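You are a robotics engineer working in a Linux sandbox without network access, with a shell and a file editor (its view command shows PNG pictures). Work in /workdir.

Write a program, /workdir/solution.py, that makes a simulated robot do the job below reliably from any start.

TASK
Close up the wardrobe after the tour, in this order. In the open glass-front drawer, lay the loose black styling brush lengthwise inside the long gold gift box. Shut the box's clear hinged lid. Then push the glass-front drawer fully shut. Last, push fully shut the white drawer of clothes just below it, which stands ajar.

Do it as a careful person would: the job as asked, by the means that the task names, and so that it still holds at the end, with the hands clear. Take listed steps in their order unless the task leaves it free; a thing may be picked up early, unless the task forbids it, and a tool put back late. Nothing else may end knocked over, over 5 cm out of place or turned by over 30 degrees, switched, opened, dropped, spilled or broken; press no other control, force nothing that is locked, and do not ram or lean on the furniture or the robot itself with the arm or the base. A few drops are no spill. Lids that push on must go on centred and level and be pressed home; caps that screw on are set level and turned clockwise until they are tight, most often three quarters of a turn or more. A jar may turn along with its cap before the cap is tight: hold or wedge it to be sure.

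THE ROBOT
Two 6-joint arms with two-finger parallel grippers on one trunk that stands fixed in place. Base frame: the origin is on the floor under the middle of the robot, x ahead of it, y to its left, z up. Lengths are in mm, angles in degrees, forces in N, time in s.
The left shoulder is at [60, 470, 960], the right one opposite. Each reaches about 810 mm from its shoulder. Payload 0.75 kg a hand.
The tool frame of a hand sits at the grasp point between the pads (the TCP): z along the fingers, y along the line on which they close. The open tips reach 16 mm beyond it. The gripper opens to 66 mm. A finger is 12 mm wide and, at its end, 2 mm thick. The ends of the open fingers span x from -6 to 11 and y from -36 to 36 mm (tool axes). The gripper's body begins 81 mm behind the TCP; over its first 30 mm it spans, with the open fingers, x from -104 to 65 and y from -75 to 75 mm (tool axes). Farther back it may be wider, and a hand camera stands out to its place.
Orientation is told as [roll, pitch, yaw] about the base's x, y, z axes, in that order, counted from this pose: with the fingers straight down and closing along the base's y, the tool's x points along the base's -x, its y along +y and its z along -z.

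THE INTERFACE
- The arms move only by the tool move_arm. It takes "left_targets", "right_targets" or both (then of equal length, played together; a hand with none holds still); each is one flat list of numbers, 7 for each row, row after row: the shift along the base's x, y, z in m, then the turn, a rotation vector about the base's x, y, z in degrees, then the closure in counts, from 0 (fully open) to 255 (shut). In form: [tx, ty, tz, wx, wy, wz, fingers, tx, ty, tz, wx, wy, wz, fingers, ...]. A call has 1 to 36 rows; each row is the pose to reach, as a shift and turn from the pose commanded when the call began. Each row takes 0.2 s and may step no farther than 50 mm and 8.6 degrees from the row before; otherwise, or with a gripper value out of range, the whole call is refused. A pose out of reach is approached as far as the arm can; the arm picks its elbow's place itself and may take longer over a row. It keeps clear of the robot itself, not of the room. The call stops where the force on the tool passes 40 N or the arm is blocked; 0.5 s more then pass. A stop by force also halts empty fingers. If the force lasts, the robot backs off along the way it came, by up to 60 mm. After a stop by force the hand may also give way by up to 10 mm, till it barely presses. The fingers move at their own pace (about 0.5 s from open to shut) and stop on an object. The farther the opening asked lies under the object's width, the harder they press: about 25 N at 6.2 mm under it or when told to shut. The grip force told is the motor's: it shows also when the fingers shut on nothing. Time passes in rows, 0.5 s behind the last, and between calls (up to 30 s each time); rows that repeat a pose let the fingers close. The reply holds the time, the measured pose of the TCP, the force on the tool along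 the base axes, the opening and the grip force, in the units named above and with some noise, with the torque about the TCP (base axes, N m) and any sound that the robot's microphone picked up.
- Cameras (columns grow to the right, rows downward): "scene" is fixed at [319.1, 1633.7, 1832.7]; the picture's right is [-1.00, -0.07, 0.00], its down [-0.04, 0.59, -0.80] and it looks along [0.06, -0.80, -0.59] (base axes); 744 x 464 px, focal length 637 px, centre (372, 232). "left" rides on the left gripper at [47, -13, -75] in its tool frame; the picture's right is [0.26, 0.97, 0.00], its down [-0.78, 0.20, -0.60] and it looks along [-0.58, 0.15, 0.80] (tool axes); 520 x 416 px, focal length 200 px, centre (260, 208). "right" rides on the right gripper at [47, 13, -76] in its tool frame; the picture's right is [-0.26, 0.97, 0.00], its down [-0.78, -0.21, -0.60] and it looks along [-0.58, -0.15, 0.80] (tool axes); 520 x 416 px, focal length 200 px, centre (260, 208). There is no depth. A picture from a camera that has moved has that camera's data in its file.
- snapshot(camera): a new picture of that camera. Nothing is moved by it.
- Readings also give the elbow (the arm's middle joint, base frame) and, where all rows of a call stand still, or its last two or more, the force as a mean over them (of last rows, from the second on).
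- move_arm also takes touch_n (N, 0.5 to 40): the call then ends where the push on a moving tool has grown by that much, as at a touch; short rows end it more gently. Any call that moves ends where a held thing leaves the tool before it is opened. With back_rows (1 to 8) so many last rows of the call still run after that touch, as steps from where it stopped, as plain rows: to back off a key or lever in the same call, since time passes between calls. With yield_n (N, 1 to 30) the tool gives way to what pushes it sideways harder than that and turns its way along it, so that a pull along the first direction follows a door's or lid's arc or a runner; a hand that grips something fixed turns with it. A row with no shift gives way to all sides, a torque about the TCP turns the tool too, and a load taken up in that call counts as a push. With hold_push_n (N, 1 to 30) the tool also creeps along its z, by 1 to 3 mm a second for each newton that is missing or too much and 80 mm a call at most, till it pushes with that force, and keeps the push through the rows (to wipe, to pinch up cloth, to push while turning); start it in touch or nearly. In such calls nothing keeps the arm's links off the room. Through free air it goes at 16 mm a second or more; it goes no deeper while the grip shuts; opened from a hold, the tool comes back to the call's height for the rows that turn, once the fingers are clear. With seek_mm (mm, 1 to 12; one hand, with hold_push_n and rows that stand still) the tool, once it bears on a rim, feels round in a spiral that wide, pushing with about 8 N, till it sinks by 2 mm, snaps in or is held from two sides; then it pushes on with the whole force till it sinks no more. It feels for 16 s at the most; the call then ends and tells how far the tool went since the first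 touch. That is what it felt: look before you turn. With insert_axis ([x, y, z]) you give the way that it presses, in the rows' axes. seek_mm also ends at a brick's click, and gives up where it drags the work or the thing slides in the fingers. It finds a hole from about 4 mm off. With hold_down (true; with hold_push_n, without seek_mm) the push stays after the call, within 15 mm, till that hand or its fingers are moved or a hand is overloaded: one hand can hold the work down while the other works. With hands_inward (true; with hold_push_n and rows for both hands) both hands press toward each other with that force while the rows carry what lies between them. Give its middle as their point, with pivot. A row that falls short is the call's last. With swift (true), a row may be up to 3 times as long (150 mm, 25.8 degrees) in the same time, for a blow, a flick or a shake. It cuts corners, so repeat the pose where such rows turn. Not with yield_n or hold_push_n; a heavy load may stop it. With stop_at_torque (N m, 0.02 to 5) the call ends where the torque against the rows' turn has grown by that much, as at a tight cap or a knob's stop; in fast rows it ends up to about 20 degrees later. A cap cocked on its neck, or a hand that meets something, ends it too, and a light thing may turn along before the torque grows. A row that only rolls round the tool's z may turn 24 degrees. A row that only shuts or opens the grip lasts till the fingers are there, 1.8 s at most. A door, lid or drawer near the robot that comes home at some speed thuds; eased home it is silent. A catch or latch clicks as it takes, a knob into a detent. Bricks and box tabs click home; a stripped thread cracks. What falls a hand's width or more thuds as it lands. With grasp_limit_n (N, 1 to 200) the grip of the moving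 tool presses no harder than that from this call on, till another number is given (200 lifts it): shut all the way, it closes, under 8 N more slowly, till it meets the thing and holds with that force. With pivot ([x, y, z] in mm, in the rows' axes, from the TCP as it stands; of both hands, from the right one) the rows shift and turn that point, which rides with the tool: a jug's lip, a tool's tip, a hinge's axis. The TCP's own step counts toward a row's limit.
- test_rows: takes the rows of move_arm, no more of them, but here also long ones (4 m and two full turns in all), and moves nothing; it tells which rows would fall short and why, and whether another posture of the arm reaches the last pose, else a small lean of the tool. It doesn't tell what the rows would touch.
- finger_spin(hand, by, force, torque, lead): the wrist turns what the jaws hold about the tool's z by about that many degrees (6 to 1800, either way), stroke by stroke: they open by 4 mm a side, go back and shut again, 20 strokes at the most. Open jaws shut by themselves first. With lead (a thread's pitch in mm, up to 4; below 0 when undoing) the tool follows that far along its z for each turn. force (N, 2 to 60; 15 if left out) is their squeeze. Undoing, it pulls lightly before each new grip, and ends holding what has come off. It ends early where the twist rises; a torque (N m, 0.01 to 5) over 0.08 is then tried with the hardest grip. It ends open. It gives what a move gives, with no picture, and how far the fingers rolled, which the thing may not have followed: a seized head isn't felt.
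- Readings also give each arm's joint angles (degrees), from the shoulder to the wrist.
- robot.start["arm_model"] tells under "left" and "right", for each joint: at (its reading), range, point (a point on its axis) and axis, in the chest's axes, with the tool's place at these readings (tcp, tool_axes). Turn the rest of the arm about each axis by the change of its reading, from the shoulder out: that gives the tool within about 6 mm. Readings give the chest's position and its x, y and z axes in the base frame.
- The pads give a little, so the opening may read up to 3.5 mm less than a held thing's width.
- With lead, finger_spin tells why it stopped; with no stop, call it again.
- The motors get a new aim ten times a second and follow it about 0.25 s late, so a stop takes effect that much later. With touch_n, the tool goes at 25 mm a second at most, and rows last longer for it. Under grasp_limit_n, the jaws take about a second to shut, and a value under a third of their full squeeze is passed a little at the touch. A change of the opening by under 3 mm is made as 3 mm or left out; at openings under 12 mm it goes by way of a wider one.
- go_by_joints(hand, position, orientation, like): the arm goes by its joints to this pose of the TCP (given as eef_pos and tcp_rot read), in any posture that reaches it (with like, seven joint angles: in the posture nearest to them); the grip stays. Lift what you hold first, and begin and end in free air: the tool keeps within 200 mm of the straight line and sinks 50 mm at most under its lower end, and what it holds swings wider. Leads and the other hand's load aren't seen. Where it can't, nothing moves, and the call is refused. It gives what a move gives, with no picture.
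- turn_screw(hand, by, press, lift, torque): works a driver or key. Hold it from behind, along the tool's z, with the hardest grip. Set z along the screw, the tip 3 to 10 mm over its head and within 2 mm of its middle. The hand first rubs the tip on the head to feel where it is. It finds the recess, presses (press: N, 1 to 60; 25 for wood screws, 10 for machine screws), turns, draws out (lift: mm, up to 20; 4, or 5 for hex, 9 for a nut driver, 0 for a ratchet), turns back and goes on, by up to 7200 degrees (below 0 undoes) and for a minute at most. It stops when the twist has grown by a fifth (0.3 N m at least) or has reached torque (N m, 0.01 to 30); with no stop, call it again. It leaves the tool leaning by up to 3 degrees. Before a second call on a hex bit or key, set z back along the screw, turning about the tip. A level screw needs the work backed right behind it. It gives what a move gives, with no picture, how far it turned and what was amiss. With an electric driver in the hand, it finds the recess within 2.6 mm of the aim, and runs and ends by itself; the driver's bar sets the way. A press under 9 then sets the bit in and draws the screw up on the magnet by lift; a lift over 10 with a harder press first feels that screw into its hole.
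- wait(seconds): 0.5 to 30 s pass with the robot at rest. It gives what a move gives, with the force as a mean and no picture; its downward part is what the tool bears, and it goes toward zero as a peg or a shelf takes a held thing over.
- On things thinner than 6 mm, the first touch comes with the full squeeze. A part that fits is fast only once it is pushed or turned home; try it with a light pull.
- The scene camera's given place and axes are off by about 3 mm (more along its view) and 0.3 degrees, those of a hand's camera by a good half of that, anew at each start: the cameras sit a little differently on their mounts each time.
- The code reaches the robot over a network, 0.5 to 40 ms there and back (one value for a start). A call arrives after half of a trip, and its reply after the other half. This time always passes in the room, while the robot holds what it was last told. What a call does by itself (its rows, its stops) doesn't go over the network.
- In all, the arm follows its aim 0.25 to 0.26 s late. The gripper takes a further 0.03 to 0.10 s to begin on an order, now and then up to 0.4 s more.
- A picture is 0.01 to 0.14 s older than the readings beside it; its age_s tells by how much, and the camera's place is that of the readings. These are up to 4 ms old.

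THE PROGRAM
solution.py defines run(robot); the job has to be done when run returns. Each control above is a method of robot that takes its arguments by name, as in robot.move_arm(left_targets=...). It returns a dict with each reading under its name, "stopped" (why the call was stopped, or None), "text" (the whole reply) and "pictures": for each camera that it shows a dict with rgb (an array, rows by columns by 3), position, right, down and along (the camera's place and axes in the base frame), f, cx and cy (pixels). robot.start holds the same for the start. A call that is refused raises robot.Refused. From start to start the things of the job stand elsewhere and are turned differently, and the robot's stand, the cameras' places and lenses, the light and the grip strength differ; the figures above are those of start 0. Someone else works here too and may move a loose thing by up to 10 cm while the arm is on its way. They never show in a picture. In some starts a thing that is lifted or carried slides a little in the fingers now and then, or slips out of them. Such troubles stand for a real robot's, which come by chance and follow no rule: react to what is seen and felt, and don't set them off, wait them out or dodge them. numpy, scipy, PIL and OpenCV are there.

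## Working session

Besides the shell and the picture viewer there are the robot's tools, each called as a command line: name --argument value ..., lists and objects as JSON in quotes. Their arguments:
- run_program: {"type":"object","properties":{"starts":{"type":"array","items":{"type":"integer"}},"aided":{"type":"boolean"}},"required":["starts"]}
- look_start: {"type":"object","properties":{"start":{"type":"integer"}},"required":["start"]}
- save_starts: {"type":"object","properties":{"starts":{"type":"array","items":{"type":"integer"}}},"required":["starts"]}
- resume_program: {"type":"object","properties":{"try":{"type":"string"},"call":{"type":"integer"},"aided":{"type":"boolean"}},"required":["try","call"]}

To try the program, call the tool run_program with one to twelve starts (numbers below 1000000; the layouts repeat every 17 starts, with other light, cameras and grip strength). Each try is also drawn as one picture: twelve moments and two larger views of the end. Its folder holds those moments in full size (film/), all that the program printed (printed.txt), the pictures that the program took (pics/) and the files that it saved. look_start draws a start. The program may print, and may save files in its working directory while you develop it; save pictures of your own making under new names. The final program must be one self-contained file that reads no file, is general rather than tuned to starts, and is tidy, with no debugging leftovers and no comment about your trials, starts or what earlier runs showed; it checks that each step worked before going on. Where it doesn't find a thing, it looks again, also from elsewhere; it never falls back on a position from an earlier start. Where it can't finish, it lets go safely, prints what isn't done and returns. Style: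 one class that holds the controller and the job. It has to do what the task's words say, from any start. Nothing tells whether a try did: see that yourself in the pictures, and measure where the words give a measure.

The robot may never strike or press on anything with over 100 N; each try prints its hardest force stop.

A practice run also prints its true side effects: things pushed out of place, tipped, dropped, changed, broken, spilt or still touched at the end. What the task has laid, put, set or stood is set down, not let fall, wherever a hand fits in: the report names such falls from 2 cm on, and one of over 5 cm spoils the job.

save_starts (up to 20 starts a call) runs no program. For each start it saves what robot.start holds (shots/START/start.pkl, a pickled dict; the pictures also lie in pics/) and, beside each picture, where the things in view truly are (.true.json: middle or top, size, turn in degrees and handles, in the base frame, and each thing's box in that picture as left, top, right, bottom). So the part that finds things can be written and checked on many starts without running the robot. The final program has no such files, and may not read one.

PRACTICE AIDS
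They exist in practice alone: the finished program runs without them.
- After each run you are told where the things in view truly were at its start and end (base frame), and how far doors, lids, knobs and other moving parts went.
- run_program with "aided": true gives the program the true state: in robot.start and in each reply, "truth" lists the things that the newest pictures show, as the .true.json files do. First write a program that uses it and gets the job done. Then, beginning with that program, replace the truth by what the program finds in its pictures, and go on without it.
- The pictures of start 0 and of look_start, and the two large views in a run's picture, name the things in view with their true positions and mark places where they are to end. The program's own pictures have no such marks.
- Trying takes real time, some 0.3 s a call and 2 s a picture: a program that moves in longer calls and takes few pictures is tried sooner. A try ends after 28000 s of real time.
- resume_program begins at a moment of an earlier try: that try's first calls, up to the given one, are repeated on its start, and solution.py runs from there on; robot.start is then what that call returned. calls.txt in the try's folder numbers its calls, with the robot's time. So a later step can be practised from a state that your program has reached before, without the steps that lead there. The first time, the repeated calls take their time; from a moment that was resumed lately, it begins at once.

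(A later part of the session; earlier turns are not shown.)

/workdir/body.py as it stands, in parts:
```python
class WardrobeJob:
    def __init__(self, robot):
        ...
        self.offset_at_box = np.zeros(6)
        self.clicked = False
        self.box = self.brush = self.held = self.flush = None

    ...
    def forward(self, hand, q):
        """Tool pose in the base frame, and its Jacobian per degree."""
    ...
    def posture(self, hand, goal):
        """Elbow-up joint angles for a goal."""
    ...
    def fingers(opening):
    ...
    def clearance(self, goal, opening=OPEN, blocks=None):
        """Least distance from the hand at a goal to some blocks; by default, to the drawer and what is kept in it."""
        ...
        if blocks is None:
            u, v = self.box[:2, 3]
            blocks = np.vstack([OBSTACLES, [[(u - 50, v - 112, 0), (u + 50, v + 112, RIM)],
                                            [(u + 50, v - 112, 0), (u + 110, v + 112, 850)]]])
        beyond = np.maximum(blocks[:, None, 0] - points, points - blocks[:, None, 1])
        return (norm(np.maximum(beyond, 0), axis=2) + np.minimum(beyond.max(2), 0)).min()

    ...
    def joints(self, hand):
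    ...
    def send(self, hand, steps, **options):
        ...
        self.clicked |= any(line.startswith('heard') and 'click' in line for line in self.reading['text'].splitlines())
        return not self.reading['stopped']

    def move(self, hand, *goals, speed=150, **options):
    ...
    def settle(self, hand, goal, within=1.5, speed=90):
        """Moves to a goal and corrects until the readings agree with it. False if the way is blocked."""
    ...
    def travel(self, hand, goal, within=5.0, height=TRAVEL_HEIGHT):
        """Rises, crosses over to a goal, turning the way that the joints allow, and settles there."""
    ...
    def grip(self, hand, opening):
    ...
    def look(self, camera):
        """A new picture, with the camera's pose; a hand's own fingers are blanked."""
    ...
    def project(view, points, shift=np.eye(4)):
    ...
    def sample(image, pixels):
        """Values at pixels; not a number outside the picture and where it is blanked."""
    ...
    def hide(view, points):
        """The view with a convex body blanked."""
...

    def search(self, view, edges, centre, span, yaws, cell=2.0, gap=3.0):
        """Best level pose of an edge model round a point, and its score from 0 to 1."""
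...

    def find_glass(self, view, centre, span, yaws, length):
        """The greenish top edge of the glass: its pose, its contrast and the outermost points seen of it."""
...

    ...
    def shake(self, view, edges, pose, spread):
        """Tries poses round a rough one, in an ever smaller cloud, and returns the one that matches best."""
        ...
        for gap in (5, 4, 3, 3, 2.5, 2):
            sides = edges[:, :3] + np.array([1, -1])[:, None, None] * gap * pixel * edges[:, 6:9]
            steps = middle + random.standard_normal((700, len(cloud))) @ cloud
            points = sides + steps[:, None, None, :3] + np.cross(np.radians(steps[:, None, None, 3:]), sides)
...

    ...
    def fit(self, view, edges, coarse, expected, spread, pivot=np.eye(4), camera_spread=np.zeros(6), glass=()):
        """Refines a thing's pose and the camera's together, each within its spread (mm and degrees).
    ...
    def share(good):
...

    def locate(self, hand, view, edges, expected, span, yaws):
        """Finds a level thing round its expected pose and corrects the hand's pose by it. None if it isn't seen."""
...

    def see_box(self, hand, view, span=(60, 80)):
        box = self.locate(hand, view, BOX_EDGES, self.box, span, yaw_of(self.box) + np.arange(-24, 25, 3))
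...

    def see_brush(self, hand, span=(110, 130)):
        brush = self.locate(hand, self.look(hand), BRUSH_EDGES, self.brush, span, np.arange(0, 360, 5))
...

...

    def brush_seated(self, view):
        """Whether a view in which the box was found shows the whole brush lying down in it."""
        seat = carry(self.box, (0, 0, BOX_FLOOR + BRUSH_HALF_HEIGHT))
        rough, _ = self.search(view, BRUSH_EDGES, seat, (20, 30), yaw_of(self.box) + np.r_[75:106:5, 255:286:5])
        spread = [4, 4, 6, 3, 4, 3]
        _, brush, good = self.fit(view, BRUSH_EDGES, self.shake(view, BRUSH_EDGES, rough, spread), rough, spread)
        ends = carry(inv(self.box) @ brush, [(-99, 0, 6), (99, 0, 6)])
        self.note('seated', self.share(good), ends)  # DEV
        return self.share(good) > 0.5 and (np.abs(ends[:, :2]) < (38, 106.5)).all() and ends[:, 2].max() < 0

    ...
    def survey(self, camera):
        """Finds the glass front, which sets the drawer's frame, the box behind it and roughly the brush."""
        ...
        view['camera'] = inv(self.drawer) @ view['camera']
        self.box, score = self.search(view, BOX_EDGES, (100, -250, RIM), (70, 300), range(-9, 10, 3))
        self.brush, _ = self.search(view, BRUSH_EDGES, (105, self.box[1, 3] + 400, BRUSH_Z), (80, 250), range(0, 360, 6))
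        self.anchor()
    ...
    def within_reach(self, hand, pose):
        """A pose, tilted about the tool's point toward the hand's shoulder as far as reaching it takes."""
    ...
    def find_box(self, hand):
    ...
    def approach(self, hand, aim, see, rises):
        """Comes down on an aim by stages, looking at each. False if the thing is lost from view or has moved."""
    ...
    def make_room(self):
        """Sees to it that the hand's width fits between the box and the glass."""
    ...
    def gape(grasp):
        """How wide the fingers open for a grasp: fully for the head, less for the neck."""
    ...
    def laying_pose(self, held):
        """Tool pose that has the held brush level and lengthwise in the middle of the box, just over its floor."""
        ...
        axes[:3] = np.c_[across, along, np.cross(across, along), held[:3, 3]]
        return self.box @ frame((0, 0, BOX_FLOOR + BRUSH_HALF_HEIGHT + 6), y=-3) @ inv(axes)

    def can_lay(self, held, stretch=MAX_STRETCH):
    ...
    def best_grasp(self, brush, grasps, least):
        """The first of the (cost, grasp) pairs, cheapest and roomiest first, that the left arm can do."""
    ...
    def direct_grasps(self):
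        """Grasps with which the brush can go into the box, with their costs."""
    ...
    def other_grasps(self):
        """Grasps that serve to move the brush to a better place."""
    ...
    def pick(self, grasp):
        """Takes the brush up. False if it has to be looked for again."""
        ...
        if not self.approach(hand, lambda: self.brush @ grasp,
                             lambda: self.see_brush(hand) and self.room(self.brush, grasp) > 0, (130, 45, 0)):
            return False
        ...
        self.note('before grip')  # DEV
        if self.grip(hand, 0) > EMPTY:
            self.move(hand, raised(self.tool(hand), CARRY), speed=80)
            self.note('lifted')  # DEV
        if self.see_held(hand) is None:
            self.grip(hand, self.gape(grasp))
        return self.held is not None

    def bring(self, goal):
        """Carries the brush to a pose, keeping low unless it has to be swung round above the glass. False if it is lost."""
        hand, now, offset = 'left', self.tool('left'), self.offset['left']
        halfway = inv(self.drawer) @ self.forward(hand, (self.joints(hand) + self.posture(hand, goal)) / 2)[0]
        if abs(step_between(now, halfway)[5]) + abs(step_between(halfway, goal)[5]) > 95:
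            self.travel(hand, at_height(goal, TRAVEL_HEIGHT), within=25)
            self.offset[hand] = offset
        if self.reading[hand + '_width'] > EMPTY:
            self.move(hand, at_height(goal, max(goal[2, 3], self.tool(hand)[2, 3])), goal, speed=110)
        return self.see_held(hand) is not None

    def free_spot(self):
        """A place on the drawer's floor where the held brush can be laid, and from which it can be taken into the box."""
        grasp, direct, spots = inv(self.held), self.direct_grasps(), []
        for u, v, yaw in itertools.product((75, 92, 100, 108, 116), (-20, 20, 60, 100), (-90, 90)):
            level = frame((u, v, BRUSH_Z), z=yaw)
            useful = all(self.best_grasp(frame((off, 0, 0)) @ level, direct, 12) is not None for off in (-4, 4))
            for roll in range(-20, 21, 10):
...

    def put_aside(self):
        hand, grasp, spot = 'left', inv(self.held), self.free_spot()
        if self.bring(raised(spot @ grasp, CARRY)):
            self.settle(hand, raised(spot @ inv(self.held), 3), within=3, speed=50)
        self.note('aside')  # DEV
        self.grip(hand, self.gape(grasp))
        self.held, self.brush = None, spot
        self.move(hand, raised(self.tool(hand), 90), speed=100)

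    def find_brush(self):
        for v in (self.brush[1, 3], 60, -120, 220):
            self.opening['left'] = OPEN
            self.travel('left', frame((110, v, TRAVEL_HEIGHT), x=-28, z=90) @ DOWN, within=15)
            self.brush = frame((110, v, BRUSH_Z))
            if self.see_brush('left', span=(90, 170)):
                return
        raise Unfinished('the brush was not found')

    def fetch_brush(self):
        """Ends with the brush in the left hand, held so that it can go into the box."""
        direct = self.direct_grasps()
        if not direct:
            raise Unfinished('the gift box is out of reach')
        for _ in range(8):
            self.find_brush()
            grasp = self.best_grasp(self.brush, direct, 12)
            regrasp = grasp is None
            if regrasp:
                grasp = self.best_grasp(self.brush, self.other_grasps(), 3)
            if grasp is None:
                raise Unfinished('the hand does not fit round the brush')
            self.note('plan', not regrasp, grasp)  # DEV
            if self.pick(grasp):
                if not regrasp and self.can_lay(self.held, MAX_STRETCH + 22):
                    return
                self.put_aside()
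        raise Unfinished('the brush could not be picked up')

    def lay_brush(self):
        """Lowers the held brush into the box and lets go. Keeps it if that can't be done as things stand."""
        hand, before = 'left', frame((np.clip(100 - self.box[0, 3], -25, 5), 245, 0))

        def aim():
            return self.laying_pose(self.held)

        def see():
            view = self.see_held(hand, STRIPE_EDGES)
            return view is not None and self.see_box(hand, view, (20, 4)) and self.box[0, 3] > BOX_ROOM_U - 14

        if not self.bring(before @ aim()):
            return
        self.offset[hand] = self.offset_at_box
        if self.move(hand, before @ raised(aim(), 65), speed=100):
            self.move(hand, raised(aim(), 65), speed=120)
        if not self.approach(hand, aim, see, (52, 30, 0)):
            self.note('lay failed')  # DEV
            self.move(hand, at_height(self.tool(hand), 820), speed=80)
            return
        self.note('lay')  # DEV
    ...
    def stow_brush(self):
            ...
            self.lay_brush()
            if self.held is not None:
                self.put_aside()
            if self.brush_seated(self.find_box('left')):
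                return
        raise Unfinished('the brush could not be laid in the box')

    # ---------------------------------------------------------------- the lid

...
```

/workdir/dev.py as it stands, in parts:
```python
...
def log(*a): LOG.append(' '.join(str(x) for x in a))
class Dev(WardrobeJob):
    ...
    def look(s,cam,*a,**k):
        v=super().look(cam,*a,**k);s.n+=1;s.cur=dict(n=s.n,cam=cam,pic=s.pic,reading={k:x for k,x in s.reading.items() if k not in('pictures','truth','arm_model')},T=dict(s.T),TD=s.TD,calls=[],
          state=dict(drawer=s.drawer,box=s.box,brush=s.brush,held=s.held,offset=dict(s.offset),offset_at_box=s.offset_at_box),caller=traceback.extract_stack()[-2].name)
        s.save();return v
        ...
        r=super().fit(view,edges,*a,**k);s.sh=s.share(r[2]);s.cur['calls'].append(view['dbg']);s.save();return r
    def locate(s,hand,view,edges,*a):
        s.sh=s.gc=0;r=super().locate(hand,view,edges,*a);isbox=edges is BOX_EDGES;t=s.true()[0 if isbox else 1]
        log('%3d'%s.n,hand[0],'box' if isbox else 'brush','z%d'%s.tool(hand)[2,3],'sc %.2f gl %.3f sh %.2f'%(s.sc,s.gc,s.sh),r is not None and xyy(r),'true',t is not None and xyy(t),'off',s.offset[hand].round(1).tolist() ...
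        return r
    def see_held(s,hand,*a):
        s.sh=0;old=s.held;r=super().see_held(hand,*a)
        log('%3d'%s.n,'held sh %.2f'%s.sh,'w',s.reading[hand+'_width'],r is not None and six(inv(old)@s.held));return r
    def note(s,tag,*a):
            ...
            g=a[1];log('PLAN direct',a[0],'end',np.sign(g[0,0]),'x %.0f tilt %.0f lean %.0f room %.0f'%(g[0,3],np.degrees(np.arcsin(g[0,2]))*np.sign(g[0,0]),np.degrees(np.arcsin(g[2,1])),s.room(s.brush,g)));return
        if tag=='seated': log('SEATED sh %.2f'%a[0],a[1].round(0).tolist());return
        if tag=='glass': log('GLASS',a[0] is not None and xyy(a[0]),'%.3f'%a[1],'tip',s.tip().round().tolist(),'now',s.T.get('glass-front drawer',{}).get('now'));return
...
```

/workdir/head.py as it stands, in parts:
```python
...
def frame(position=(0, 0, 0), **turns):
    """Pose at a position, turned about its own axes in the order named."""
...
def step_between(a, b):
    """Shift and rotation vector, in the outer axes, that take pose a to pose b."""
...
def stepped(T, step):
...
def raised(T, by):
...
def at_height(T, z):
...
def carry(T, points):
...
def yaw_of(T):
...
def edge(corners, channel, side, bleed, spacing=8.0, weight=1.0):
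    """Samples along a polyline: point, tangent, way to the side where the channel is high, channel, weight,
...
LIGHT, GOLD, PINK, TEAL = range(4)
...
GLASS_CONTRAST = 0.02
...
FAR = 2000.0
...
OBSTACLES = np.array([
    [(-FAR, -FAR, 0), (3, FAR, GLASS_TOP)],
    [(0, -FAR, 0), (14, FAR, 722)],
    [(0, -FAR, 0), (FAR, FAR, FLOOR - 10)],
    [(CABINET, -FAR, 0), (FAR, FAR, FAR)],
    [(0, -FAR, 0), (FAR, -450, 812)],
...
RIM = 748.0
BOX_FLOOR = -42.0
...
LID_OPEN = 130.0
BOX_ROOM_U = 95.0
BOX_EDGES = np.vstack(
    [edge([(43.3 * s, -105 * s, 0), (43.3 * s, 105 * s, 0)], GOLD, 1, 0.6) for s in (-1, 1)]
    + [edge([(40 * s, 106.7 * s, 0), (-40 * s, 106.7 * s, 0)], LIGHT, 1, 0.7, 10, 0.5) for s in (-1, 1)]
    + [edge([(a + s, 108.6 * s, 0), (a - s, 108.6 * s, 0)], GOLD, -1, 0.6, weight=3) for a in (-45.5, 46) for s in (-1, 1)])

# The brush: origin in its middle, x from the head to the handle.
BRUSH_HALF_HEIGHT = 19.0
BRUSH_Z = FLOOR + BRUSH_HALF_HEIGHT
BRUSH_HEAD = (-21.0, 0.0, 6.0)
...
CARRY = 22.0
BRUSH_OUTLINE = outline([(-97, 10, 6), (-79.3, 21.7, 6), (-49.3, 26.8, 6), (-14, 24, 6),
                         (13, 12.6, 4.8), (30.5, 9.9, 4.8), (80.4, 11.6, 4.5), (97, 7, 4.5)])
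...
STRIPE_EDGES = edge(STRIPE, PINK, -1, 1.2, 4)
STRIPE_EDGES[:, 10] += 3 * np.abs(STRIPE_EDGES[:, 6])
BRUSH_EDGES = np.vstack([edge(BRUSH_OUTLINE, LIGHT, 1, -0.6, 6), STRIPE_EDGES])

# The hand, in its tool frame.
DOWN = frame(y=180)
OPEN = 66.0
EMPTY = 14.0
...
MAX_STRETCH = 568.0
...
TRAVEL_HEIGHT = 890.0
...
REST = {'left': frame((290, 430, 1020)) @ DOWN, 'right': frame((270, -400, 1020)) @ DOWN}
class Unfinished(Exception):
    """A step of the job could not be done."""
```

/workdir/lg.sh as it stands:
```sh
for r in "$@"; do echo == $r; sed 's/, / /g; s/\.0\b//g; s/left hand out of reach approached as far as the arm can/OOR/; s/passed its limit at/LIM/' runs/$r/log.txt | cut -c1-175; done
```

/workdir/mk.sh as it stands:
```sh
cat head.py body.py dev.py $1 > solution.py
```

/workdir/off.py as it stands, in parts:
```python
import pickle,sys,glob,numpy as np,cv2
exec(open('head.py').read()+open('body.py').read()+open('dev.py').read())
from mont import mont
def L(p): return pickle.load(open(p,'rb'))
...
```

```bash
cd /workdir && cat > ed.py <<'E'
class Ed:
    def __init__(s,p): s.p=p;s.s=open(p).read()
    def rep(s,a,b):
        assert s.s.count(a)>=1,a
        s.s=s.s.replace(a,b);return s
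    def block(s,a,b,new):
        i=s.s.index(a);k=s.s.index(b,i);s.s=s.s[:i]+new+s.s[k:];return s
    def save(s): open(s.p,'w').write(s.s)
E
cp body.py body_v3b.py; cp head.py head_v3b.py; python - <<'E'
from ed import Ed
e=Ed('body.py')
e.rep("BOX_FLOOR + BRUSH_HALF_HEIGHT + 6), y=-3)","BOX_FLOOR + BRUSH_HALF_HEIGHT + 11), y=-3)")
e.block("            u, v = self.box[:2, 3]\n            blocks =","        beyond =","            blocks = np.vstack([OBSTACLES, BOX_BLOCKS + self.box[:3, 3]])\n")
e.block("    def search(self","    def find_glass",'''    def search(self, view, edges, around, span, yaws, cell=2.0, gap=3.0):
        """Best place and yaw of an edge model round a pose, at that pose's height and slant, and its score from 0 to 1."""
        centre = around[:3, 3]
        slant = inv(frame(centre, z=yaw_of(around))) @ around
        pad = int((norm(edges[:, :3], axis=1).max() + 10) / cell)
        half = (np.array(span) / cell).astype(int)
        us, vs = (c + cell * np.arange(-h - pad, h + pad + 1) for c, h in zip(centre, half))
        layers, flat = list(zip(edges[:, 9].astype(int), 6 * np.round(carry(slant, edges[:, :3])[:, 2] / 6))), {}
        for kind, z in set(layers):
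            grid = np.stack(np.meshgrid(us, vs, [centre[2] + z], indexing='ij'), -1)[:, :, 0]
            flat[kind, z] = cv2.GaussianBlur(self.sample(view['maps'][kind], self.project(view, grid)), (3, 3), 0.7)
        n, m = 2 * half + 1
        best, score = None, -np.inf
        for yaw in yaws:
            high, low = np.round(carry(frame(z=yaw) @ slant, self.flanks(edges, gap))[..., :2] / cell).astype(int) + pad
            total = np.zeros((n, m), np.float32)
            for (a, b), (c, d), layer in zip(high, low, layers):
                total += np.nan_to_num(np.clip(flat[layer][a:a + n, b:b + m] - flat[layer][c:c + n, d:d + m], -0.4, 0.6))
            i, j = np.unravel_index(total.argmax(), total.shape)
            if total[i, j] > score:
                best, score = frame((us[i + pad], vs[j + pad], centre[2]), z=yaw) @ slant, total[i, j]
        return best, score / len(edges) / 0.6

    @staticmethod
    def flanks(edges, gap):
        """Points on the high and on the low side of each edge sample."""
        return edges[:, :3] + np.array([gap, -gap])[:, None, None] * edges[:, 6:9]

''')
e.rep("            sides = edges[:, :3] + np.array([1, -1])[:, None, None] * gap * pixel * edges[:, 6:9]\n","            sides = self.flanks(edges, gap * pixel)\n")
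e.block("    def locate(self","    def see_box",'''    def locate(self, hand, view, edges, expected, span, yaws, loose=0):
        """Finds a thing round its expected pose and corrects the hand's pose by it. None if it isn't seen.

        Its height and slant may differ from those expected by about loose (mm and degrees)."""
        rough, score = self.search(view, edges, expected, span, yaws)
        if score < 0.1:
            return None
        _, contrast, glass = self.find_glass(view, (0, view['camera'][1, 3]), 30, np.arange(-9, 9.1), 200)
        glass = glass if contrast > GLASS_CONTRAST else ()
        corrected, moved = self.offset[hand].any(), step_between(expected, rough)
        if norm(moved[:2]) > (12 if corrected else 22) or abs(moved[5]) > 9:
            expected, slide, turn = rough, 30, 10
        else:
            slide, turn = (7, 4) if len(glass) or loose else (1.5, 0.7)
        tool = self.tool(hand)
        rough = self.shake(view, edges, rough, [4, 4, 8 + loose / 2, 3 + loose / 2, 3 + loose / 2, 2])
        shift, thing, good = self.fit(view, edges, rough, expected, [slide, slide, loose, loose, loose, turn],
                                      tool @ frame((0, 0, -150)), np.repeat([6, 2.5], 3) / (2 if corrected else 1), glass)
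        if self.share(good) < (0.4 if loose else 0.5):
            return None
        self.offset[hand] = step_between(stepped(tool, -self.offset[hand]), shift @ tool)
        view.update(camera=shift @ view['camera'], with_glass=len(glass) > 0)
        view.update(good=good)  # DEV
        return thing

''')
e.block("    def see_brush(self","    def brush_seated",'''    def see_brush(self, view, span=(110, 130), yaws=range(0, 360, 5)):
        brush = self.locate('left', view, self.brush_edges, self.brush, span, yaws, loose=8 * self.askew)
        if brush is not None:
            self.brush = brush
        return brush is not None

    def guess_lie(self, view, v):
        """Tells roughly where and how the brush lies: flat on the floor, or else askew or with its stripe down."""
        lies = []
        for z, pitch in BRUSH_LIES:
            lie, score = self.search(view, BRUSH_EDGES, frame((110, v, z), y=pitch), (100, 170), range(0, 360, 5))
            lies.append((score + 0.08 * (not lies), bool(lies), lie))
            if lies[0][0] > 0.75:
                break
        _, self.askew, self.brush = max(lies, key=lambda entry: entry[0])
        _, stripe = self.search(view, STRIPE_EDGES, self.brush, (12, 12), [yaw_of(self.brush)])
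        self.note('lie', lies, stripe)  # DEV
        self.askew |= stripe < 0.25
        self.brush_edges = OUTLINE_EDGES if stripe < 0.25 else BRUSH_EDGES

    def see_held(self, stripe_only=False):
        """Measures how the brush sits in the left hand. Returns the view without the brush, or None if it is gone."""
        view, tool = self.look('left'), self.tool('left')
        self.brush = tool @ self.held
        if self.reading['left_width'] < EMPTY:
            self.held = None
            return None
        edges = self.brush_edges[self.brush_edges[:, 9] == PINK] if stripe_only else self.brush_edges
        if len(edges):
            spread = [4, 1.5, 2, 3, 2, 2]
            _, self.brush, _ = self.fit(view, edges, self.shake(view, edges, self.brush, spread), self.brush, spread)
            self.held = inv(tool) @ self.brush
        for part in (BRUSH_OUTLINE[:, 0] <= 15, BRUSH_OUTLINE[:, 0] >= 12):
            view = self.hide(view, carry(self.brush, np.vstack([BRUSH_OUTLINE[part] + (0, 0, dz) for dz in (-14, 6)])))
        return view

''')
e.rep("seat = carry(self.box, (0, 0, BOX_FLOOR + BRUSH_HALF_HEIGHT))\n        rough, _ = self.search(view, BRUSH_EDGES, seat,","edges, seat = self.brush_edges, raised(self.box, BOX_FLOOR + BRUSH_HALF_HEIGHT)\n        rough, _ = self.search(view, edges, seat,")
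e.rep("self.fit(view, BRUSH_EDGES, self.shake(view, BRUSH_EDGES, rough, spread), rough, spread)","self.fit(view, edges, self.shake(view, edges, rough, spread), rough, spread)")
e.rep("return self.share(good) > 0.5 and (np.abs(ends","return self.share(good) > 0.38 and (np.abs(ends")
e.rep("BOX_EDGES, (100, -250, RIM), (70","BOX_EDGES, frame((100, -250, RIM)), (70")
e.rep("BRUSH_EDGES, (105, self.box[1, 3] + 400, BRUSH_Z), (80","BRUSH_EDGES, frame((105, self.box[1, 3] + 400, BRUSH_Z)), (80")
e.rep("self.see_held(hand, STRIPE_EDGES)","self.see_held(stripe_only=True)").rep("self.see_held(hand)","self.see_held()")
e.rep("self.see_brush(hand) and","self.see_brush(self.look(hand)) and")
e.rep("        self.clicked = False\n        self.box =","        self.brush_edges = BRUSH_EDGES\n        self.clicked = self.askew = False\n        self.box =")
e.rep('''            self.move(hand, raised(self.tool(hand), CARRY), speed=80)
''','''            _, v, z = carry(self.brush, BRUSH_OUTLINE).T
            free = v.min() > self.box[1, 3] + 135 and z.max() < BRUSH_Z + 25
            self.move(hand, raised(self.tool(hand), (BRUSH_Z + 5 + CARRY if free else RIM + 38) - z.min()), speed=80)
''')
e.block("    def find_brush(self","    def fetch_brush",'''    def find_brush(self):
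        for v in (max(self.brush[1, 3], -280), 60, -120, -280, 220):
            self.opening['left'] = OPEN
            self.travel('left', self.within_reach('left', frame((110, v, TRAVEL_HEIGHT), x=-28, z=90) @ DOWN), within=15)
            view = self.look('left')
            self.guess_lie(view, v)
            if self.see_brush(view, (4, 4), [yaw_of(self.brush)]):
                return
        raise Unfinished('the brush was not found')

''')
e.rep("(BRUSH_Z + 5 + CARRY if free else RIM + 38) - z.min())","max(CARRY, (BRUSH_Z + CARRY if free else RIM + 38) - z.min()))")
e.save()
h=Ed('head.py')
h.rep("BRUSH_EDGES = np.vstack([edge(BRUSH_OUTLINE, LIGHT, 1, -0.6, 6), STRIPE_EDGES])\n","OUTLINE_EDGES = edge(BRUSH_OUTLINE, LIGHT, 1, -0.6, 6)\nBRUSH_EDGES = np.vstack([OUTLINE_EDGES, STRIPE_EDGES])\nBRUSH_LIES = [(BRUSH_Z, 0), (690, 0), (725, 0), (770, 0), (722, 13), (722, -13), (748, 14), (748, -14), (742, 28), (742, -28)]\n")
h.rep("BOX_ROOM_U = 95.0\n","""BOX_ROOM_U = 95.0
BOX_BLOCKS = np.array([
    [(-53, -112, -FAR), (-45, 112, -4)],
    [(45, -112, -FAR), (53, 112, -4)],
    [(-53, -114, -FAR), (53, -105, -4)],
    [(-53, 105, -FAR), (53, 114, -4)],
    [(60, -112, -FAR), (110, 112, 35)],
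    [(85, -112, -FAR), (110, 112, 75)]])
""").save()
d=Ed('dev.py')
d.rep("def see_held(s,hand,*a):\n        s.sh=0;old=s.held;r=super().see_held(hand,*a)","def see_held(s,*a,**k):\n        hand='left';s.sh=0;old=s.held;r=super().see_held(*a,**k)")
d.rep("def locate(s,hand,view,edges,*a):","def locate(s,hand,view,edges,*a,**k):").rep("super().locate(hand,view,edges,*a)","super().locate(hand,view,edges,*a,**k)")
d.rep("if isbox and r is not None else '')","if isbox and r is not None else ('z %.0f p %.0f r %.0f tz %.0f t%s'%(r[2,3],-np.degrees(np.arcsin(r[2,0])),np.degrees(np.arcsin(r[2,1])),t[2,3] if t is not None else 0,s.T.get('styling brush',{}).get('tilt')) if s.askew and r is not None else ''))")
d.rep("offset_at_box=s.offset_at_box)","offset_at_box=s.offset_at_box,askew=s.askew,brush_edges=s.brush_edges)")
d.rep("        if tag=='seated'","        if tag=='lie':\n            if len(a[0])>1: log('LIE',[int(100*l[0]) for l in a[0]],'stripe %.2f'%a[1])\n            return\n        if tag=='seated'")
d.save()
E
cat > x4.py <<'E'

class Drop(Dev):
    left=3
    def move(s,hand,*goals,speed=150,**o):
        if speed==120 and s.left and s.held is not None:
            if not hasattr(s,'rng'): s.rng=np.random.default_rng(int(abs(s.drawer[:2,3].sum())*1000))
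            s.left-=1;now=s.tool(hand);st=step_between(now,goals[0]);f=s.rng.uniform(0.1,0.9)
            super().move(hand,stepped(now,st*f),speed=120)
            s.opening[hand]=62;super().move(hand,stepped(now,st*(f+0.1)),speed=60);s.grip(hand,0);s.note('DROPPED %.2f'%f)
            return False
        return super().move(hand,*goals,speed=speed,**o)
    def shut_lid(s): raise Unfinished('end of test')
Dev=Drop
E
sh mk.sh x4.py; python ev5.py scene 0 2>&1 | tail -1; python t3.py 3 | head -3
```

```text
TypeError: tuple indices must be integers or slices, not tuple
layout 3 [119.0, 118.0, 108.0]
  28        . h+15/10  D -6/14  D +3/14  D +9/15  h -0/22  h -0/15  n -0/24  n -0/17         .        .
 118        . h+15/10  D -6/15  D -0/15  D +6/19  D +9/13  h -0/18  n -0/24  n -0/17         .        .
```

```bash
cd /workdir && python - <<'E'
from ed import Ed
e=Ed('body.py')
e.rep('''        return not self.reading['stopped']
''','''        if self.held is not None and (self.reading['left_width'] < EMPTY or 'left the tool' in str(self.reading['stopped'])):
            self.brush, self.held = self.tool('left') @ self.held, None
            raise Slipped
        return not self.reading['stopped']
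''')
e.rep('''Returns the view without the brush, or None if it is gone."""''','''Returns the view with the brush blanked."""''')
e.rep('''        if self.reading['left_width'] < EMPTY:
            self.held = None
            return None
        edges =''','''        edges =''')
e.block("        if self.grip(hand, 0) > EMPTY:","    def free_spot",'''        self.grip(hand, 0)
        height = BRUSH_Z + CARRY if self.brush_free() else RIM + 38
        self.move(hand, raised(self.tool(hand), max(CARRY, height - carry(self.brush, BRUSH_OUTLINE)[:, 2].min())), speed=80)
        self.note('lifted')  # DEV
        self.see_held()
        return True

    def bring(self, goal):
        """Carries the brush to a pose, keeping low unless it has to be swung round above the glass."""
        hand, now, offset = 'left', self.tool('left'), self.offset['left']
        halfway = inv(self.drawer) @ self.forward(hand, (self.joints(hand) + self.posture(hand, goal)) / 2)[0]
        if abs(step_between(now, halfway)[5]) + abs(step_between(halfway, goal)[5]) > 95:
            self.travel(hand, at_height(goal, TRAVEL_HEIGHT), within=25)
            self.offset[hand] = offset
        self.move(hand, at_height(goal, max(goal[2, 3], self.tool(hand)[2, 3])), goal, speed=110)
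        self.see_held()

    def release(self, opening, rise):
        self.brush, self.held = self.tool('left') @ self.held, None
        self.grip('left', opening)
        self.note('released')  # DEV
        self.move('left', raised(self.tool('left'), rise), speed=rise)

''')
e.block("    def put_aside(self","    def find_brush",'''    def put_aside(self):
        grasp, spot = inv(self.held), self.free_spot()
        self.bring(raised(spot @ grasp, CARRY))
        self.settle('left', raised(spot @ inv(self.held), 3), within=3, speed=50)
        self.release(self.gape(grasp), 90)

    def brush_free(self):
        """Whether the brush, as last seen, is down on the floor and clear of the box."""
        _, v, z = carry(self.brush, BRUSH_OUTLINE).T
        return v.min() > self.box[1, 3] + 135 and z.max() < RIM

''')
e.block("    def fetch_brush(self","    # ---------------------------------------------------------------- the lid",'''    def fetch_brush(self):
        """Ends with the brush in the left hand, held so that it can go into the box."""
        for _ in range(8):
            if self.brush_free():
                self.make_room()
            direct = self.direct_grasps()
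            if not direct:
                raise Unfinished('the gift box is out of reach')
            self.find_brush()
            grasp = self.best_grasp(self.brush, direct, 12)
            regrasp = grasp is None or self.box[0, 3] < BOX_ROOM_U - 10
            if regrasp:
                grasp = self.best_grasp(self.brush, self.other_grasps(), 3)
            if grasp is None:
                raise Unfinished('the hand does not fit round the brush')
            self.note('plan', not regrasp, grasp)  # DEV
            if self.pick(grasp):
                if not regrasp and self.can_lay(self.held, MAX_STRETCH + 22):
                    return
                self.put_aside()
        raise Unfinished('the brush could not be picked up')

    def lay_brush(self):
        """Lowers the held brush into the box and lets go. Puts it aside if that can't be done as things stand."""
        hand, before = 'left', frame((np.clip(100 - self.box[0, 3], -25, 5), 245, 0))

        def aim():
            return self.laying_pose(self.held)

        def see():
            return self.see_box(hand, self.see_held(stripe_only=True), (20, 4)) and self.box[0, 3] > BOX_ROOM_U - 14

        self.bring(before @ raised(aim(), -5))
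        self.offset[hand] = self.offset_at_box
        if self.move(hand, before @ raised(aim(), 60), speed=100):
            self.move(hand, raised(aim(), 60), speed=120)
        if self.approach(hand, aim, see, (47, 25, 0)):
            self.note('lay')  # DEV
            self.release(self.reading[hand + '_width'] + 7, 55)
        else:
            self.note('lay failed')  # DEV
            self.move(hand, at_height(self.tool(hand), 810), speed=80)
            self.put_aside()

    def stow_brush(self):
        for _ in range(7):
            with contextlib.suppress(Slipped):
                self.fetch_brush()
                self.lay_brush()
            if self.brush_seated(self.find_box('left')):
                return
        raise Unfinished('the brush could not be laid in the box')

''')
e.rep('''        if self.held is not None:
            self.put_aside()
        for hand in REST:''','''        if self.held is not None:
            with contextlib.suppress(Slipped):
                self.put_aside()
        for hand in REST:''')
e.save()
h=Ed('head.py');h.rep('''could not be done."""
''','''could not be done."""


class Slipped(Exception):
    """The brush is no longer between the fingers."""
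''').save()
E
cat > t4.py <<'E'
from off import *
for n in range(17):
    j=job(n);j.survey('scene');r=[]
    for u in (95,110,125,140,155):
        j.box[0,3]=u;dg=j.direct_grasps();r.append('%d/%.0f'%(len(dg)//7,min([j.clearance(j.laying_pose(inv(g)),OPEN,OBSTACLES) for c,g in dg[3::7]] or [0])))
    print(n,r)
E
python t4.py; sh mk.sh x4.py
```

```text
0 ['9/12', '9/23', '9/8', '9/-4', '9/-14']
1 ['6/12', '5/23', '4/8', '3/-4', '3/-14']
2 ['1/12', '1/23', '1/8', '0/0', '0/0']
3 ['3/12', '3/23', '2/8', '2/-4', '1/-14']
4 ['9/12', '9/23', '9/8', '9/-4', '8/-14']
5 ['7/12', '5/23', '4/8', '3/-4', '3/-14']
6 ['3/12', '3/23', '2/8', '1/-4', '1/-14']
7 ['7/12', '7/23', '6/8', '5/-4', '4/-14']
8 ['7/12', '7/23', '5/8', '4/-4', '3/-14']
9 ['9/12', '9/23', '9/8', '8/-4', '8/-14']
10 ['7/12', '7/23', '6/8', '4/-4', '3/-14']
11 ['2/12', '2/23', '1/8', '1/-4', '1/-14']
12 ['3/12', '3/23', '2/8', '2/-4', '1/-14']
13 ['8/12', '9/23', '9/8', '9/-4', '9/-14']
14 ['3/12', '2/23', '2/8', '1/-4', '1/-14']
15 ['9/12', '8/23', '8/8', '7/-4', '7/-14']
16 ['7/12', '6/23', '5/8', '4/-4', '3/-14']
```

run_program --starts '[17,25,27]' --aided true

```text
start 17: the program ran to its end; ended at 160 s after 145 calls; force stops 0; side effects: none; picture: runs/022_start17/film.png
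truly, at the start (base frame, mm): styling brush middle [409.0, 519.0, 705.0], turned -105.0 degrees; gift box middle [347.0, 149.0, 717.0], turned -95.0 degrees; gift box lid middle [410.0, 142.0, 794.0], turned to 110.0 degrees (shut 0.0, open 130.0); glass-front drawer middle [596.0, 461.0, 709.0], slid to 360.0 (shut 0.0, open 420.0); sweater drawer middle [827.0, 440.0, 523.0], slid to 90.0 (shut 0.0, open 420.0); mascara tube middle [361.0, 276.0, 694.0], turned -94.0 degrees; battery case middle [542.0, 330.0, 728.0], turned -94.0 degrees; headphones middle [607.0, 114.0, 722.0], turned -95.0 degrees
truly, at the end (base frame, mm): styling brush middle [379.0, 145.0, 725.0], turned 84.0 degrees; gift box middle [378.0, 145.0, 717.0], turned -96.0 degrees; gift box lid middle [456.0, 136.0, 786.0], turned to 130.0 degrees (shut 0.0, open 130.0); glass-front drawer middle [596.0, 461.0, 709.0], slid to 360.0 (shut 0.0, open 420.0); sweater drawer middle [827.0, 440.0, 523.0], slid to 90.0 (shut 0.0, open 420.0); mascara tube middle [361.0, 276.0, 694.0], turned -94.0 degrees; headphones middle [607.0, 114.0, 722.0], turned -95.0 degrees; battery case middle [542.0, 330.0, 728.0], turned -94.0 degrees; camera middle [709.0, 350.0, 730.0], turned -85.0 degrees; shoe wax lid middle [670.0, -510.0, 867.0], turned -95.0 degrees; tin of shoe wax middle [670.0, -510.0, 860.0], turned -95.0 degrees
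truly, parts that move: gift box lid turns from 0 (shut) to 130 (open) degrees: 110 at the start, 110 to 130 on the way, 130 at the end; glass-front drawer slides from 0 (shut) to 420 (open) mm: 360 at the start, 360 to 360 on the way, 360 at the end; sweater drawer slides from 0 (shut) to 420 (open) mm: 90 at the start, 90 to 90 on the way, 90 at the end
Stopped: end of test. Not done: shutting the box's lid, shutting the glass-front drawer, shutting the white drawer.
PLAN direct True end 1.0 x -26 tilt 25 lean -0 room 18
PLAN direct True end 1.0 x -26 tilt 25 lean 9 room 17
PLAN direct True end 1.0 x -25 tilt 20 lean -9 room 15
PLAN direct True end -1.0 x -17 tilt 20 lean -6 room 15

start 25: the program ran to its end; ended at 159 s after 124 calls; force stops 0; side effects: none; picture: runs/022_start25/film.png
truly, at the start (base frame, mm): styling brush middle [322.0, 278.0, 705.0], turned -94.0 degrees; gift box middle [326.0, -100.0, 717.0], turned -88.0 degrees; gift box lid middle [389.0, -98.0, 794.0], turned to 110.0 degrees (shut 0.0, open 130.0); glass-front drawer middle [531.0, 243.0, 709.0], slid to 360.0 (shut 0.0, open 420.0); mascara tube middle [323.0, 27.0, 694.0], turned -87.0 degrees; microphone case middle [524.0, 453.0, 781.0], turned -84.0 degrees; battery case middle [494.0, 106.0, 728.0], turned -87.0 degrees; headphones middle [589.0, -100.0, 722.0], turned -88.0 degrees; memory card case middle [396.0, 517.0, 708.0], turned -88.0 degrees; ring light case middle [594.0, 461.0, 723.0], turned -88.0 degrees; rolled socks middle [791.0, 304.0, 905.0], turned -59.0 degrees; rolled socks middle [787.0, 414.0, 905.0], turned -66.0 degrees; camera middle [658.0, 148.0, 730.0], turned -78.0 degrees; rolled socks middle [782.0, 524.0,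 905.0], turned -73.0 degrees
truly, at the end (base frame, mm): styling brush middle [366.0, 74.0, 730.0], turned -89.0 degrees; gift box middle [351.0, -99.0, 717.0], turned -87.0 degrees; gift box lid middle [429.0, -97.0, 786.0], turned to 130.0 degrees (shut 0.0, open 130.0); glass-front drawer middle [531.0, 243.0, 709.0], slid to 360.0 (shut 0.0, open 420.0); sweater drawer middle [762.0, 253.0, 523.0], slid to 90.0 (shut 0.0, open 420.0); battery case middle [494.0, 106.0, 728.0], turned -87.0 degrees; mascara tube middle [323.0, 27.0, 694.0], turned -87.0 degrees; headphones middle [589.0, -100.0, 722.0], turned -88.0 degrees; camera middle [658.0, 148.0, 730.0], turned -78.0 degrees; microphone case middle [524.0, 453.0, 781.0], turned -84.0 degrees; plug charger middle [714.0, 1.0, 698.0], turned -58.0 degrees
truly, parts that move: gift box lid turns from 0 (shut) to 130 (open) degrees: 110 at the start, 110 to 130 on the way, 130 at the end; glass-front drawer slides from 0 (shut) to 420 (open) mm: 360 at the start, 360 to 360 on the way, 360 at the end; sweater drawer slides from 0 (shut) to 420 (open) mm: 90 at the start, 90 to 90 on the way, 90 at the end
Stopped: the brush could not be picked up. Not done: laying the brush in the gift box, shutting the box's lid, shutting the glass-front drawer, shutting the white drawer.
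PLAN direct True end 1.0 x -26 tilt 25 lean 9 room 17
PLAN direct True end 1.0 x -25 tilt 20 lean -6 room 20
PLAN direct True end 1.0 x -25 tilt 20 lean -3 room 21
PLAN direct True end 1.0 x -25 tilt 20 lean -3 room 21
PLAN direct True end 1.0 x -25 tilt 20 lean -3 room 20
PLAN direct True end 1.0 x -26 tilt 25 lean -6 room 18
PLAN direct True end 1.0 x -25 tilt 20 lean -3 room 20
PLAN direct True end 1.0 x -25 tilt 20 lean -3 room 18
PLAN direct True end 1.0 x -25 tilt 20 lean -3 room 19

start 27: the program ran to its end; ended at 162 s after 146 calls; force stops 0; side effects: none; picture: runs/022_start27/film.png
truly, at the start (base frame, mm): styling brush middle [340.0, 281.0, 705.0], turned -112.0 degrees; gift box middle [317.0, -89.0, 717.0], turned -87.0 degrees; gift box lid middle [381.0, -87.0, 794.0], turned to 110.0 degrees (shut 0.0, open 130.0); glass-front drawer middle [519.0, 255.0, 709.0], slid to 360.0 (shut 0.0, open 420.0); mascara tube middle [313.0, 38.0, 694.0], turned -86.0 degrees; headphones middle [580.0, -87.0, 722.0], turned -87.0 degrees; battery case middle [484.0, 118.0, 728.0], turned -86.0 degrees; wristwatch middle [779.0, -62.0, 885.0], turned 3.0 degrees
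truly, at the end (base frame, mm): styling brush middle [346.0, -94.0, 725.0], turned 95.0 degrees; gift box middle [346.0, -96.0, 717.0], turned -86.0 degrees; gift box lid middle [424.0, -91.0, 786.0], turned to 130.0 degrees (shut 0.0, open 130.0); glass-front drawer middle [519.0, 255.0, 709.0], slid to 360.0 (shut 0.0, open 420.0); sweater drawer middle [751.0, 267.0, 523.0], slid to 90.0 (shut 0.0, open 420.0); mascara tube middle [314.0, 27.0, 694.0], turned -96.0 degrees; headphones middle [580.0, -87.0, 722.0], turned -87.0 degrees; battery case middle [484.0, 118.0, 728.0], turned -86.0 degrees; plug charger middle [705.0, 14.0, 698.0], turned -57.0 degrees; camera middle [647.0, 161.0, 730.0], turned -77.0 degrees; wristwatch middle [779.0, -62.0, 885.0], turned 3.0 degrees
truly, parts that move: gift box lid turns from 0 (shut) to 130 (open) degrees: 110 at the start, 110 to 130 on the way, 130 at the end; glass-front drawer slides from 0 (shut) to 420 (open) mm: 360 at the start, 360 to 360 on the way, 360 at the end; sweater drawer slides from 0 (shut) to 420 (open) mm: 90 at the start, 90 to 90 on the way, 90 at the end
Stopped: end of test. Not done: shutting the box's lid, shutting the glass-front drawer, shutting the white drawer.
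PLAN direct True end -1.0 x -16 tilt 25 lean -6 room 16
PLAN direct True end -1.0 x -16 tilt 25 lean 3 room 18
PLAN direct True end -1.0 x -16 tilt 25 lean 3 room 20
PLAN direct True end -1.0 x -16 tilt 25 lean -3 room 15
PLAN direct True end -1.0 x -16 tilt 30 lean -3 room 16
```

```bash
cd /workdir && for r in 17 25 27; do sh lg.sh 022_start$r | sed -n '1p;/left the tool\|DROPPED\|SEATED/,$p' | grep -v ' box z\|before grip\|PLAN\|!!' | sed 's/ q \[[^]]*\]//; s/ F \[[^]]*\]//; s/ off \[[^]]*\]//; s/ gl [0-9.]*//; s/ lid 130//' | head -34; done
```

```text
== 022_start17
SEATED sh 0.11 [[-28 -69 -17] [1 126 -19]]
LIE [65 60 54 45 52 74 50 68 65 68] stripe 0.94
 13 l brush z883 sc 0.75 sh 0.82 [110.1 -160 -75.7] true [117.1 -170.8 -75.8] z 725 p -17 r 1 tz 731 t20
 14 l brush z858 sc 0.62 sh 0.73 [108.4 -162.9 -76.5] true [117.1 -170.8 -75.8] z 727 p -18 r -1 tz 731 t20
 15 l brush z776 sc 0.54 sh 0.50 [111 -166.2 -77.2] true [117.1 -170.8 -75.8] z 721 p -14 r 5 tz 731 t20
 16 l brush z720 sc 0.52 sh 0.61 [113.3 -164.8 -75.3] true [117.1 -170.8 -75.8] z 734 p -23 r 1 tz 731 t20
  > lifted 76.6 [106.2 -138 815.6] w 51.8 box [94.9 -333.5 -0.8] t0 brush [118.2 -171.7 -75.8 815] t20
 17 held sh 0.74 w 51.8 [-1.8 -0.8 -2.2 -4.1 1.4 -0.4]
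 18 held sh 0.93 w 51.8 [-0.5 -0.4 -2.7 1.4 2 -0.4]
SEATED sh 0.17 [[44 117 -18] [4 -77 -15]]
LIE [57 51 46 37 49 67 44 52 59 63] stripe 0.92
 20 l brush z887 sc 0.67 sh 0.74 [96 -181.3 -100.4] true [103.8 -190.1 -100.8] z 728 p -22 r -0 tz 736 t23
 21 l brush z856 sc 0.69 sh 0.73 [95.1 -182.5 -100.1] true [103.8 -190.1 -100.8] z 729 p -21 r 0 tz 736 t23
 22 l brush z773 sc 0.73 sh 0.71 [97.4 -184.5 -100.3] true [103.8 -190.1 -100.8] z 731 p -21 r -1 tz 736 t23
 23 l brush z732 sc 0.58 sh 0.72 [98.6 -184.9 -100.3] true [103.8 -190.1 -100.8] z 733 p -22 r -2 tz 736 t23
  > lifted 104.8 [100.9 -155.8 814.9] w 51.5 box [94.9 -333.5 -0.8] t0 brush [101.8 -189.3 -99.8 820] t24
 24 held sh 0.77 w 51.5 [-0 -0.3 -0.1 -0.1 0 -0.4]
 25 held sh 0.95 w 51.5 [-0.4 -0 -0.8 -0.7 -0.4 0.3]
SEATED sh 0.25 [[37 117 -18] [31 -81 -11]]
 27 l brush z890 sc 0.73 sh 0.74 [83.9 -117.4 -82.8] true [87.8 -125.3 -86.8] 
 28 l brush z846 sc 0.74 sh 0.84 [84.9 -116.3 -86.2] true [87.8 -125.3 -86.8] 
 29 l brush z762 sc 0.84 sh 0.87 [85.1 -116.3 -86.2] true [87.8 -125.3 -86.8] 
 30 l brush z715 sc 0.73 sh 0.86 [85.5 -116.9 -86.2] true [87.8 -125.3 -86.8] 
  > lifted 136.1 [85.3 -102.4 789.1] w 53 box [95 -334.5 -0.8] t0 brush [88.1 -128.3 -86.8 780] t1
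 31 held sh 0.81 w 53 [-0.2 0.1 0.1 0.2 1.6 0]
 32 held sh 0.93 w 53 [-0.3 -0.3 -0.4 0.3 -0.3 -0.2]
 33 held sh 0.94 w 53 [0.6 0.2 0.1 0.3 -0 0.1]
 34 held sh 0.94 w 53 [-0.6 0.1 0.1 0.3 -0 0]
 35 held sh 0.94 w 53 [-0.1 0 0.1 0.3 -0.1 -0]
  > lay 152.8 [94.5 -348.5 746.5] w 53 box [95 -334.5 -0.8] t0 brush [95 -334.5 90.2 735] t2
  > released 154.7 [94.5 -349.5 746.7] w 60.1 box [94 -334.6 -0.8] t0 brush [95 -334.5 89.2 725] t0
SEATED sh 0.64 [[0 -99 -11] [1 99 -14]]
== 022_start25
SEATED sh 0.19 [[-27 -128 -18] [1 68 -16]]
 14 l brush z888 sc 0.68 sh 0.74 [107 -151.2 -96.8] true [109.7 -161.3 -91.6] 
 15 l brush z839 sc 0.67 sh 0.64 [106.9 -151.1 -96.9] true [109.7 -161.3 -91.6] 
 16 l brush z764 sc 0.59 sh 0.57 [93.5 -158.3 -99.9] true [109.7 -161.3 -91.6] 
 17 l brush z718 sc 0.50 sh 0.42 False true [109.7 -161.3 -91.6] 
LIE [72 64 63 47 62 74 55 67 59 73] stripe 0.97
 18 l brush z896 sc 0.75 sh 0.83 [106.9 -153.6 -94.9] true [109.7 -161.3 -91.6] z 726 p -14 r 4 tz 730 t19
 19 l brush z870 sc 0.69 sh 0.75 [103.1 -153.5 -96.4] true [109.7 -161.3 -91.6] z 723 p -14 r 4 tz 730 t19
 20 l brush z772 sc 0.67 sh 0.69 [100.6 -155.7 -93.7] true [109.7 -161.3 -91.6] z 731 p -17 r 15 tz 730 t19
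LIE [71 63 63 47 61 73 55 64 58 71] stripe 0.97
 21 l brush z892 sc 0.74 sh 0.79 [106.3 -151.7 -95.3] true [109.7 -161.3 -91.6] z 726 p -14 r 3 tz 730 t19
 22 l brush z869 sc 0.71 sh 0.77 [103 -152 -96.6] true [109.7 -161.3 -91.6] z 723 p -15 r 4 tz 730 t19
 23 l brush z770 sc 0.66 sh 0.68 [99.1 -156.2 -94] true [109.7 -161.3 -91.6] z 726 p -15 r 14 tz 730 t19
LIE [72 62 63 46 61 72 55 65 57 69] stripe 0.96
 24 l brush z892 sc 0.73 sh 0.82 [106.2 -151.7 -95.2] true [109.7 -161.3 -91.6] z 727 p -15 r 4 tz 730 t19
 25 l brush z868 sc 0.70 sh 0.77 [102.8 -151.9 -96.6] true [109.7 -161.3 -91.6] z 724 p -15 r 5 tz 730 t19
 26 l brush z773 sc 0.66 sh 0.68 [95.9 -157.1 -97.1] true [109.7 -161.3 -91.6] z 724 p -14 r 4 tz 730 t19
 27 l brush z726 sc 0.58 sh 0.63 [95.2 -158.5 -96.4] true [109.7 -161.3 -91.6] z 736 p -22 r 12 tz 730 t19
LIE [74 63 66 46 62 71 57 66 58 72] stripe 0.98
 28 l brush z887 sc 0.67 sh 0.72 [100.8 -148.6 -96.3] true [109.7 -161.3 -91.6] 
 29 l brush z844 sc 0.68 sh 0.64 [100.7 -148.5 -96.4] true [109.7 -161.3 -91.6] 
 30 l brush z759 sc 0.61 sh 0.50 [91.5 -156.7 -97.4] true [109.7 -161.3 -91.6] 
 31 l brush z717 sc 0.53 sh 0.41 False true [109.7 -161.3 -91.6] 
LIE [72 63 63 46 61 74 55 66 59 71] stripe 0.96
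 32 l brush z892 sc 0.74 sh 0.83 [106.7 -154 -95.1] true [109.7 -161.3 -91.6] z 727 p -15 r 3 tz 730 t19
 33 l brush z869 sc 0.70 sh 0.75 [103 -153.9 -96.3] true [109.7 -161.3 -91.6] z 723 p -15 r 4 tz 730 t19
 34 l brush z771 sc 0.67 sh 0.65 [99.9 -157 -93.5] true [109.7 -161.3 -91.6] z 727 p -16 r 14 tz 730 t19
LIE [72 64 63 46 62 73 54 65 59 70] stripe 0.97
 35 l brush z893 sc 0.73 sh 0.79 [105.8 -152.4 -95.1] true [109.7 -161.3 -91.6] z 727 p -15 r 2 tz 730 t19
 36 l brush z869 sc 0.70 sh 0.75 [102.6 -152.7 -96.5] true [109.7 -161.3 -91.6] z 724 p -15 r 4 tz 730 t19
 37 l brush z772 sc 0.67 sh 0.70 [100.1 -155.6 -93.9] true [109.7 -161.3 -91.6] z 730 p -17 r 16 tz 730 t19
LIE [73 63 64 46 64 74 56 67 58 71] stripe 0.97
 38 l brush z892 sc 0.75 sh 0.82 [106.3 -151.7 -95.3] true [109.7 -161.3 -91.6] z 726 p -14 r 3 tz 730 t19
== 022_start27
SEATED sh 0.12 [[25 118 -21] [8 -79 -17]]
 14 l brush z891 sc 0.89 sh 0.98 [96.6 -79.4 96.1] true [97.5 -88.4 98] 
 15 l brush z852 sc 0.90 sh 0.95 [95.3 -83.6 96.5] true [97.5 -88.4 98] 
 16 l brush z760 sc 0.71 sh 0.96 [105.9 -12.5 97.8] true [102.8 -6.6 100] 
 17 l brush z897 sc 0.87 sh 0.97 [100.6 -2.1 98.8] true [102.8 -6.6 100] 
 18 l brush z850 sc 0.89 sh 0.97 [100.8 -5.3 98.6] true [102.8 -6.6 100] 
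 19 l brush z757 sc 0.81 sh 0.94 [101.6 -6.3 98.4] true [102.8 -6.6 100] 
 20 l brush z714 sc 0.78 sh 0.78 [102.5 -6.6 98.3] true [102.8 -6.6 100] 
  > lifted 101.2 [103 -21.1 737.6] w 53.9 box [93.4 -334.5 -0] t0 brush [99.8 -6.4 100 725] t0
 21 held sh 0.94 w 53.9 [0.5 2.6 0.2 0.2 -0.4 -0.1]
 22 held sh 0.88 w 53.9 [-0.2 -0.5 -0.1 0.2 0 0.1]
SEATED sh 0.13 [[22 -125 -17] [13 73 -17]]
 24 l brush z894 sc 0.85 sh 0.93 [103.1 -87.8 85.7] true [104 -96.7 88] 
 25 l brush z852 sc 0.93 sh 0.94 [102.9 -92.9 85.7] true [104 -96.7 88] 
 26 l brush z759 sc 0.87 sh 0.93 [103.6 -94 85.5] true [104 -96.7 88] 
 27 l brush z713 sc 0.86 sh 0.91 [104.2 -94.6 85.4] true [104 -96.7 88] 
  > lifted 124 [100.6 -107.5 731.6] w 54 box [92.1 -341.5 1] t0 brush [101.1 -94.6 88 721] t1
 28 held sh 0.89 w 54 [1.8 0.4 0.1 0.8 -0.1 -0.2]
 29 held sh 0.86 w 54 [0.1 0.1 0 0.2 0 0]
SEATED sh 0.27 [[37 -123 -18] [32 75 -8]]
 31 l brush z896 sc 0.82 sh 0.91 [101.2 -113.5 90.7] true [102.5 -124.7 93] 
 32 l brush z851 sc 0.81 sh 0.92 [101.7 -115.5 89.1] true [102.5 -124.7 93] 
 33 l brush z756 sc 0.71 sh 0.85 [105.1 -123.6 88.6] true [102.5 -124.7 93] 
 34 l brush z712 sc 0.74 sh 0.70 [105.6 -123.9 88.6] true [102.5 -124.7 93] 
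  > lifted 145.9 [106.1 -137.6 788.1] w 53.7 box [92.1 -341.5 1] t0 brush [104.3 -128.8 93 780] t4
 35 held sh 0.82 w 53.7 [0.8 0.9 0.9 -0.3 -0.7 -0.1]
 36 held sh 0.83 w 53.7 [-0.1 -0 -0.5 0.5 0.3 0.1]
 37 held sh 1.00 w 53.7 [0 0.2 -0 0.3 -0.2 0]
 38 held sh 1.00 w 53.7 [-0.5 0.1 -0 0.6 0.1 0]
 39 held sh 1.00 w 53.7 [0.2 0.3 0.2 -0 0 -0]
  > lay 155.5 [93.9 -355.4 745.1] w 53.7 box [92.1 -341.5 1] t0 brush [91.2 -339.4 92 734] t1
  > released 157 [95.2 -356 745.8] w 60.7 box [91.1 -341.4 1] t0 brush [90.2 -339.4 93 725] t0
SEATED sh 0.60 [[2 -97 -15] [-3 100 -13]]
```

```bash
cd /workdir && python pv.py 1.0 3 022_start25 18 19 20 27 022_start17 15 16
```

```text
(no output)
```

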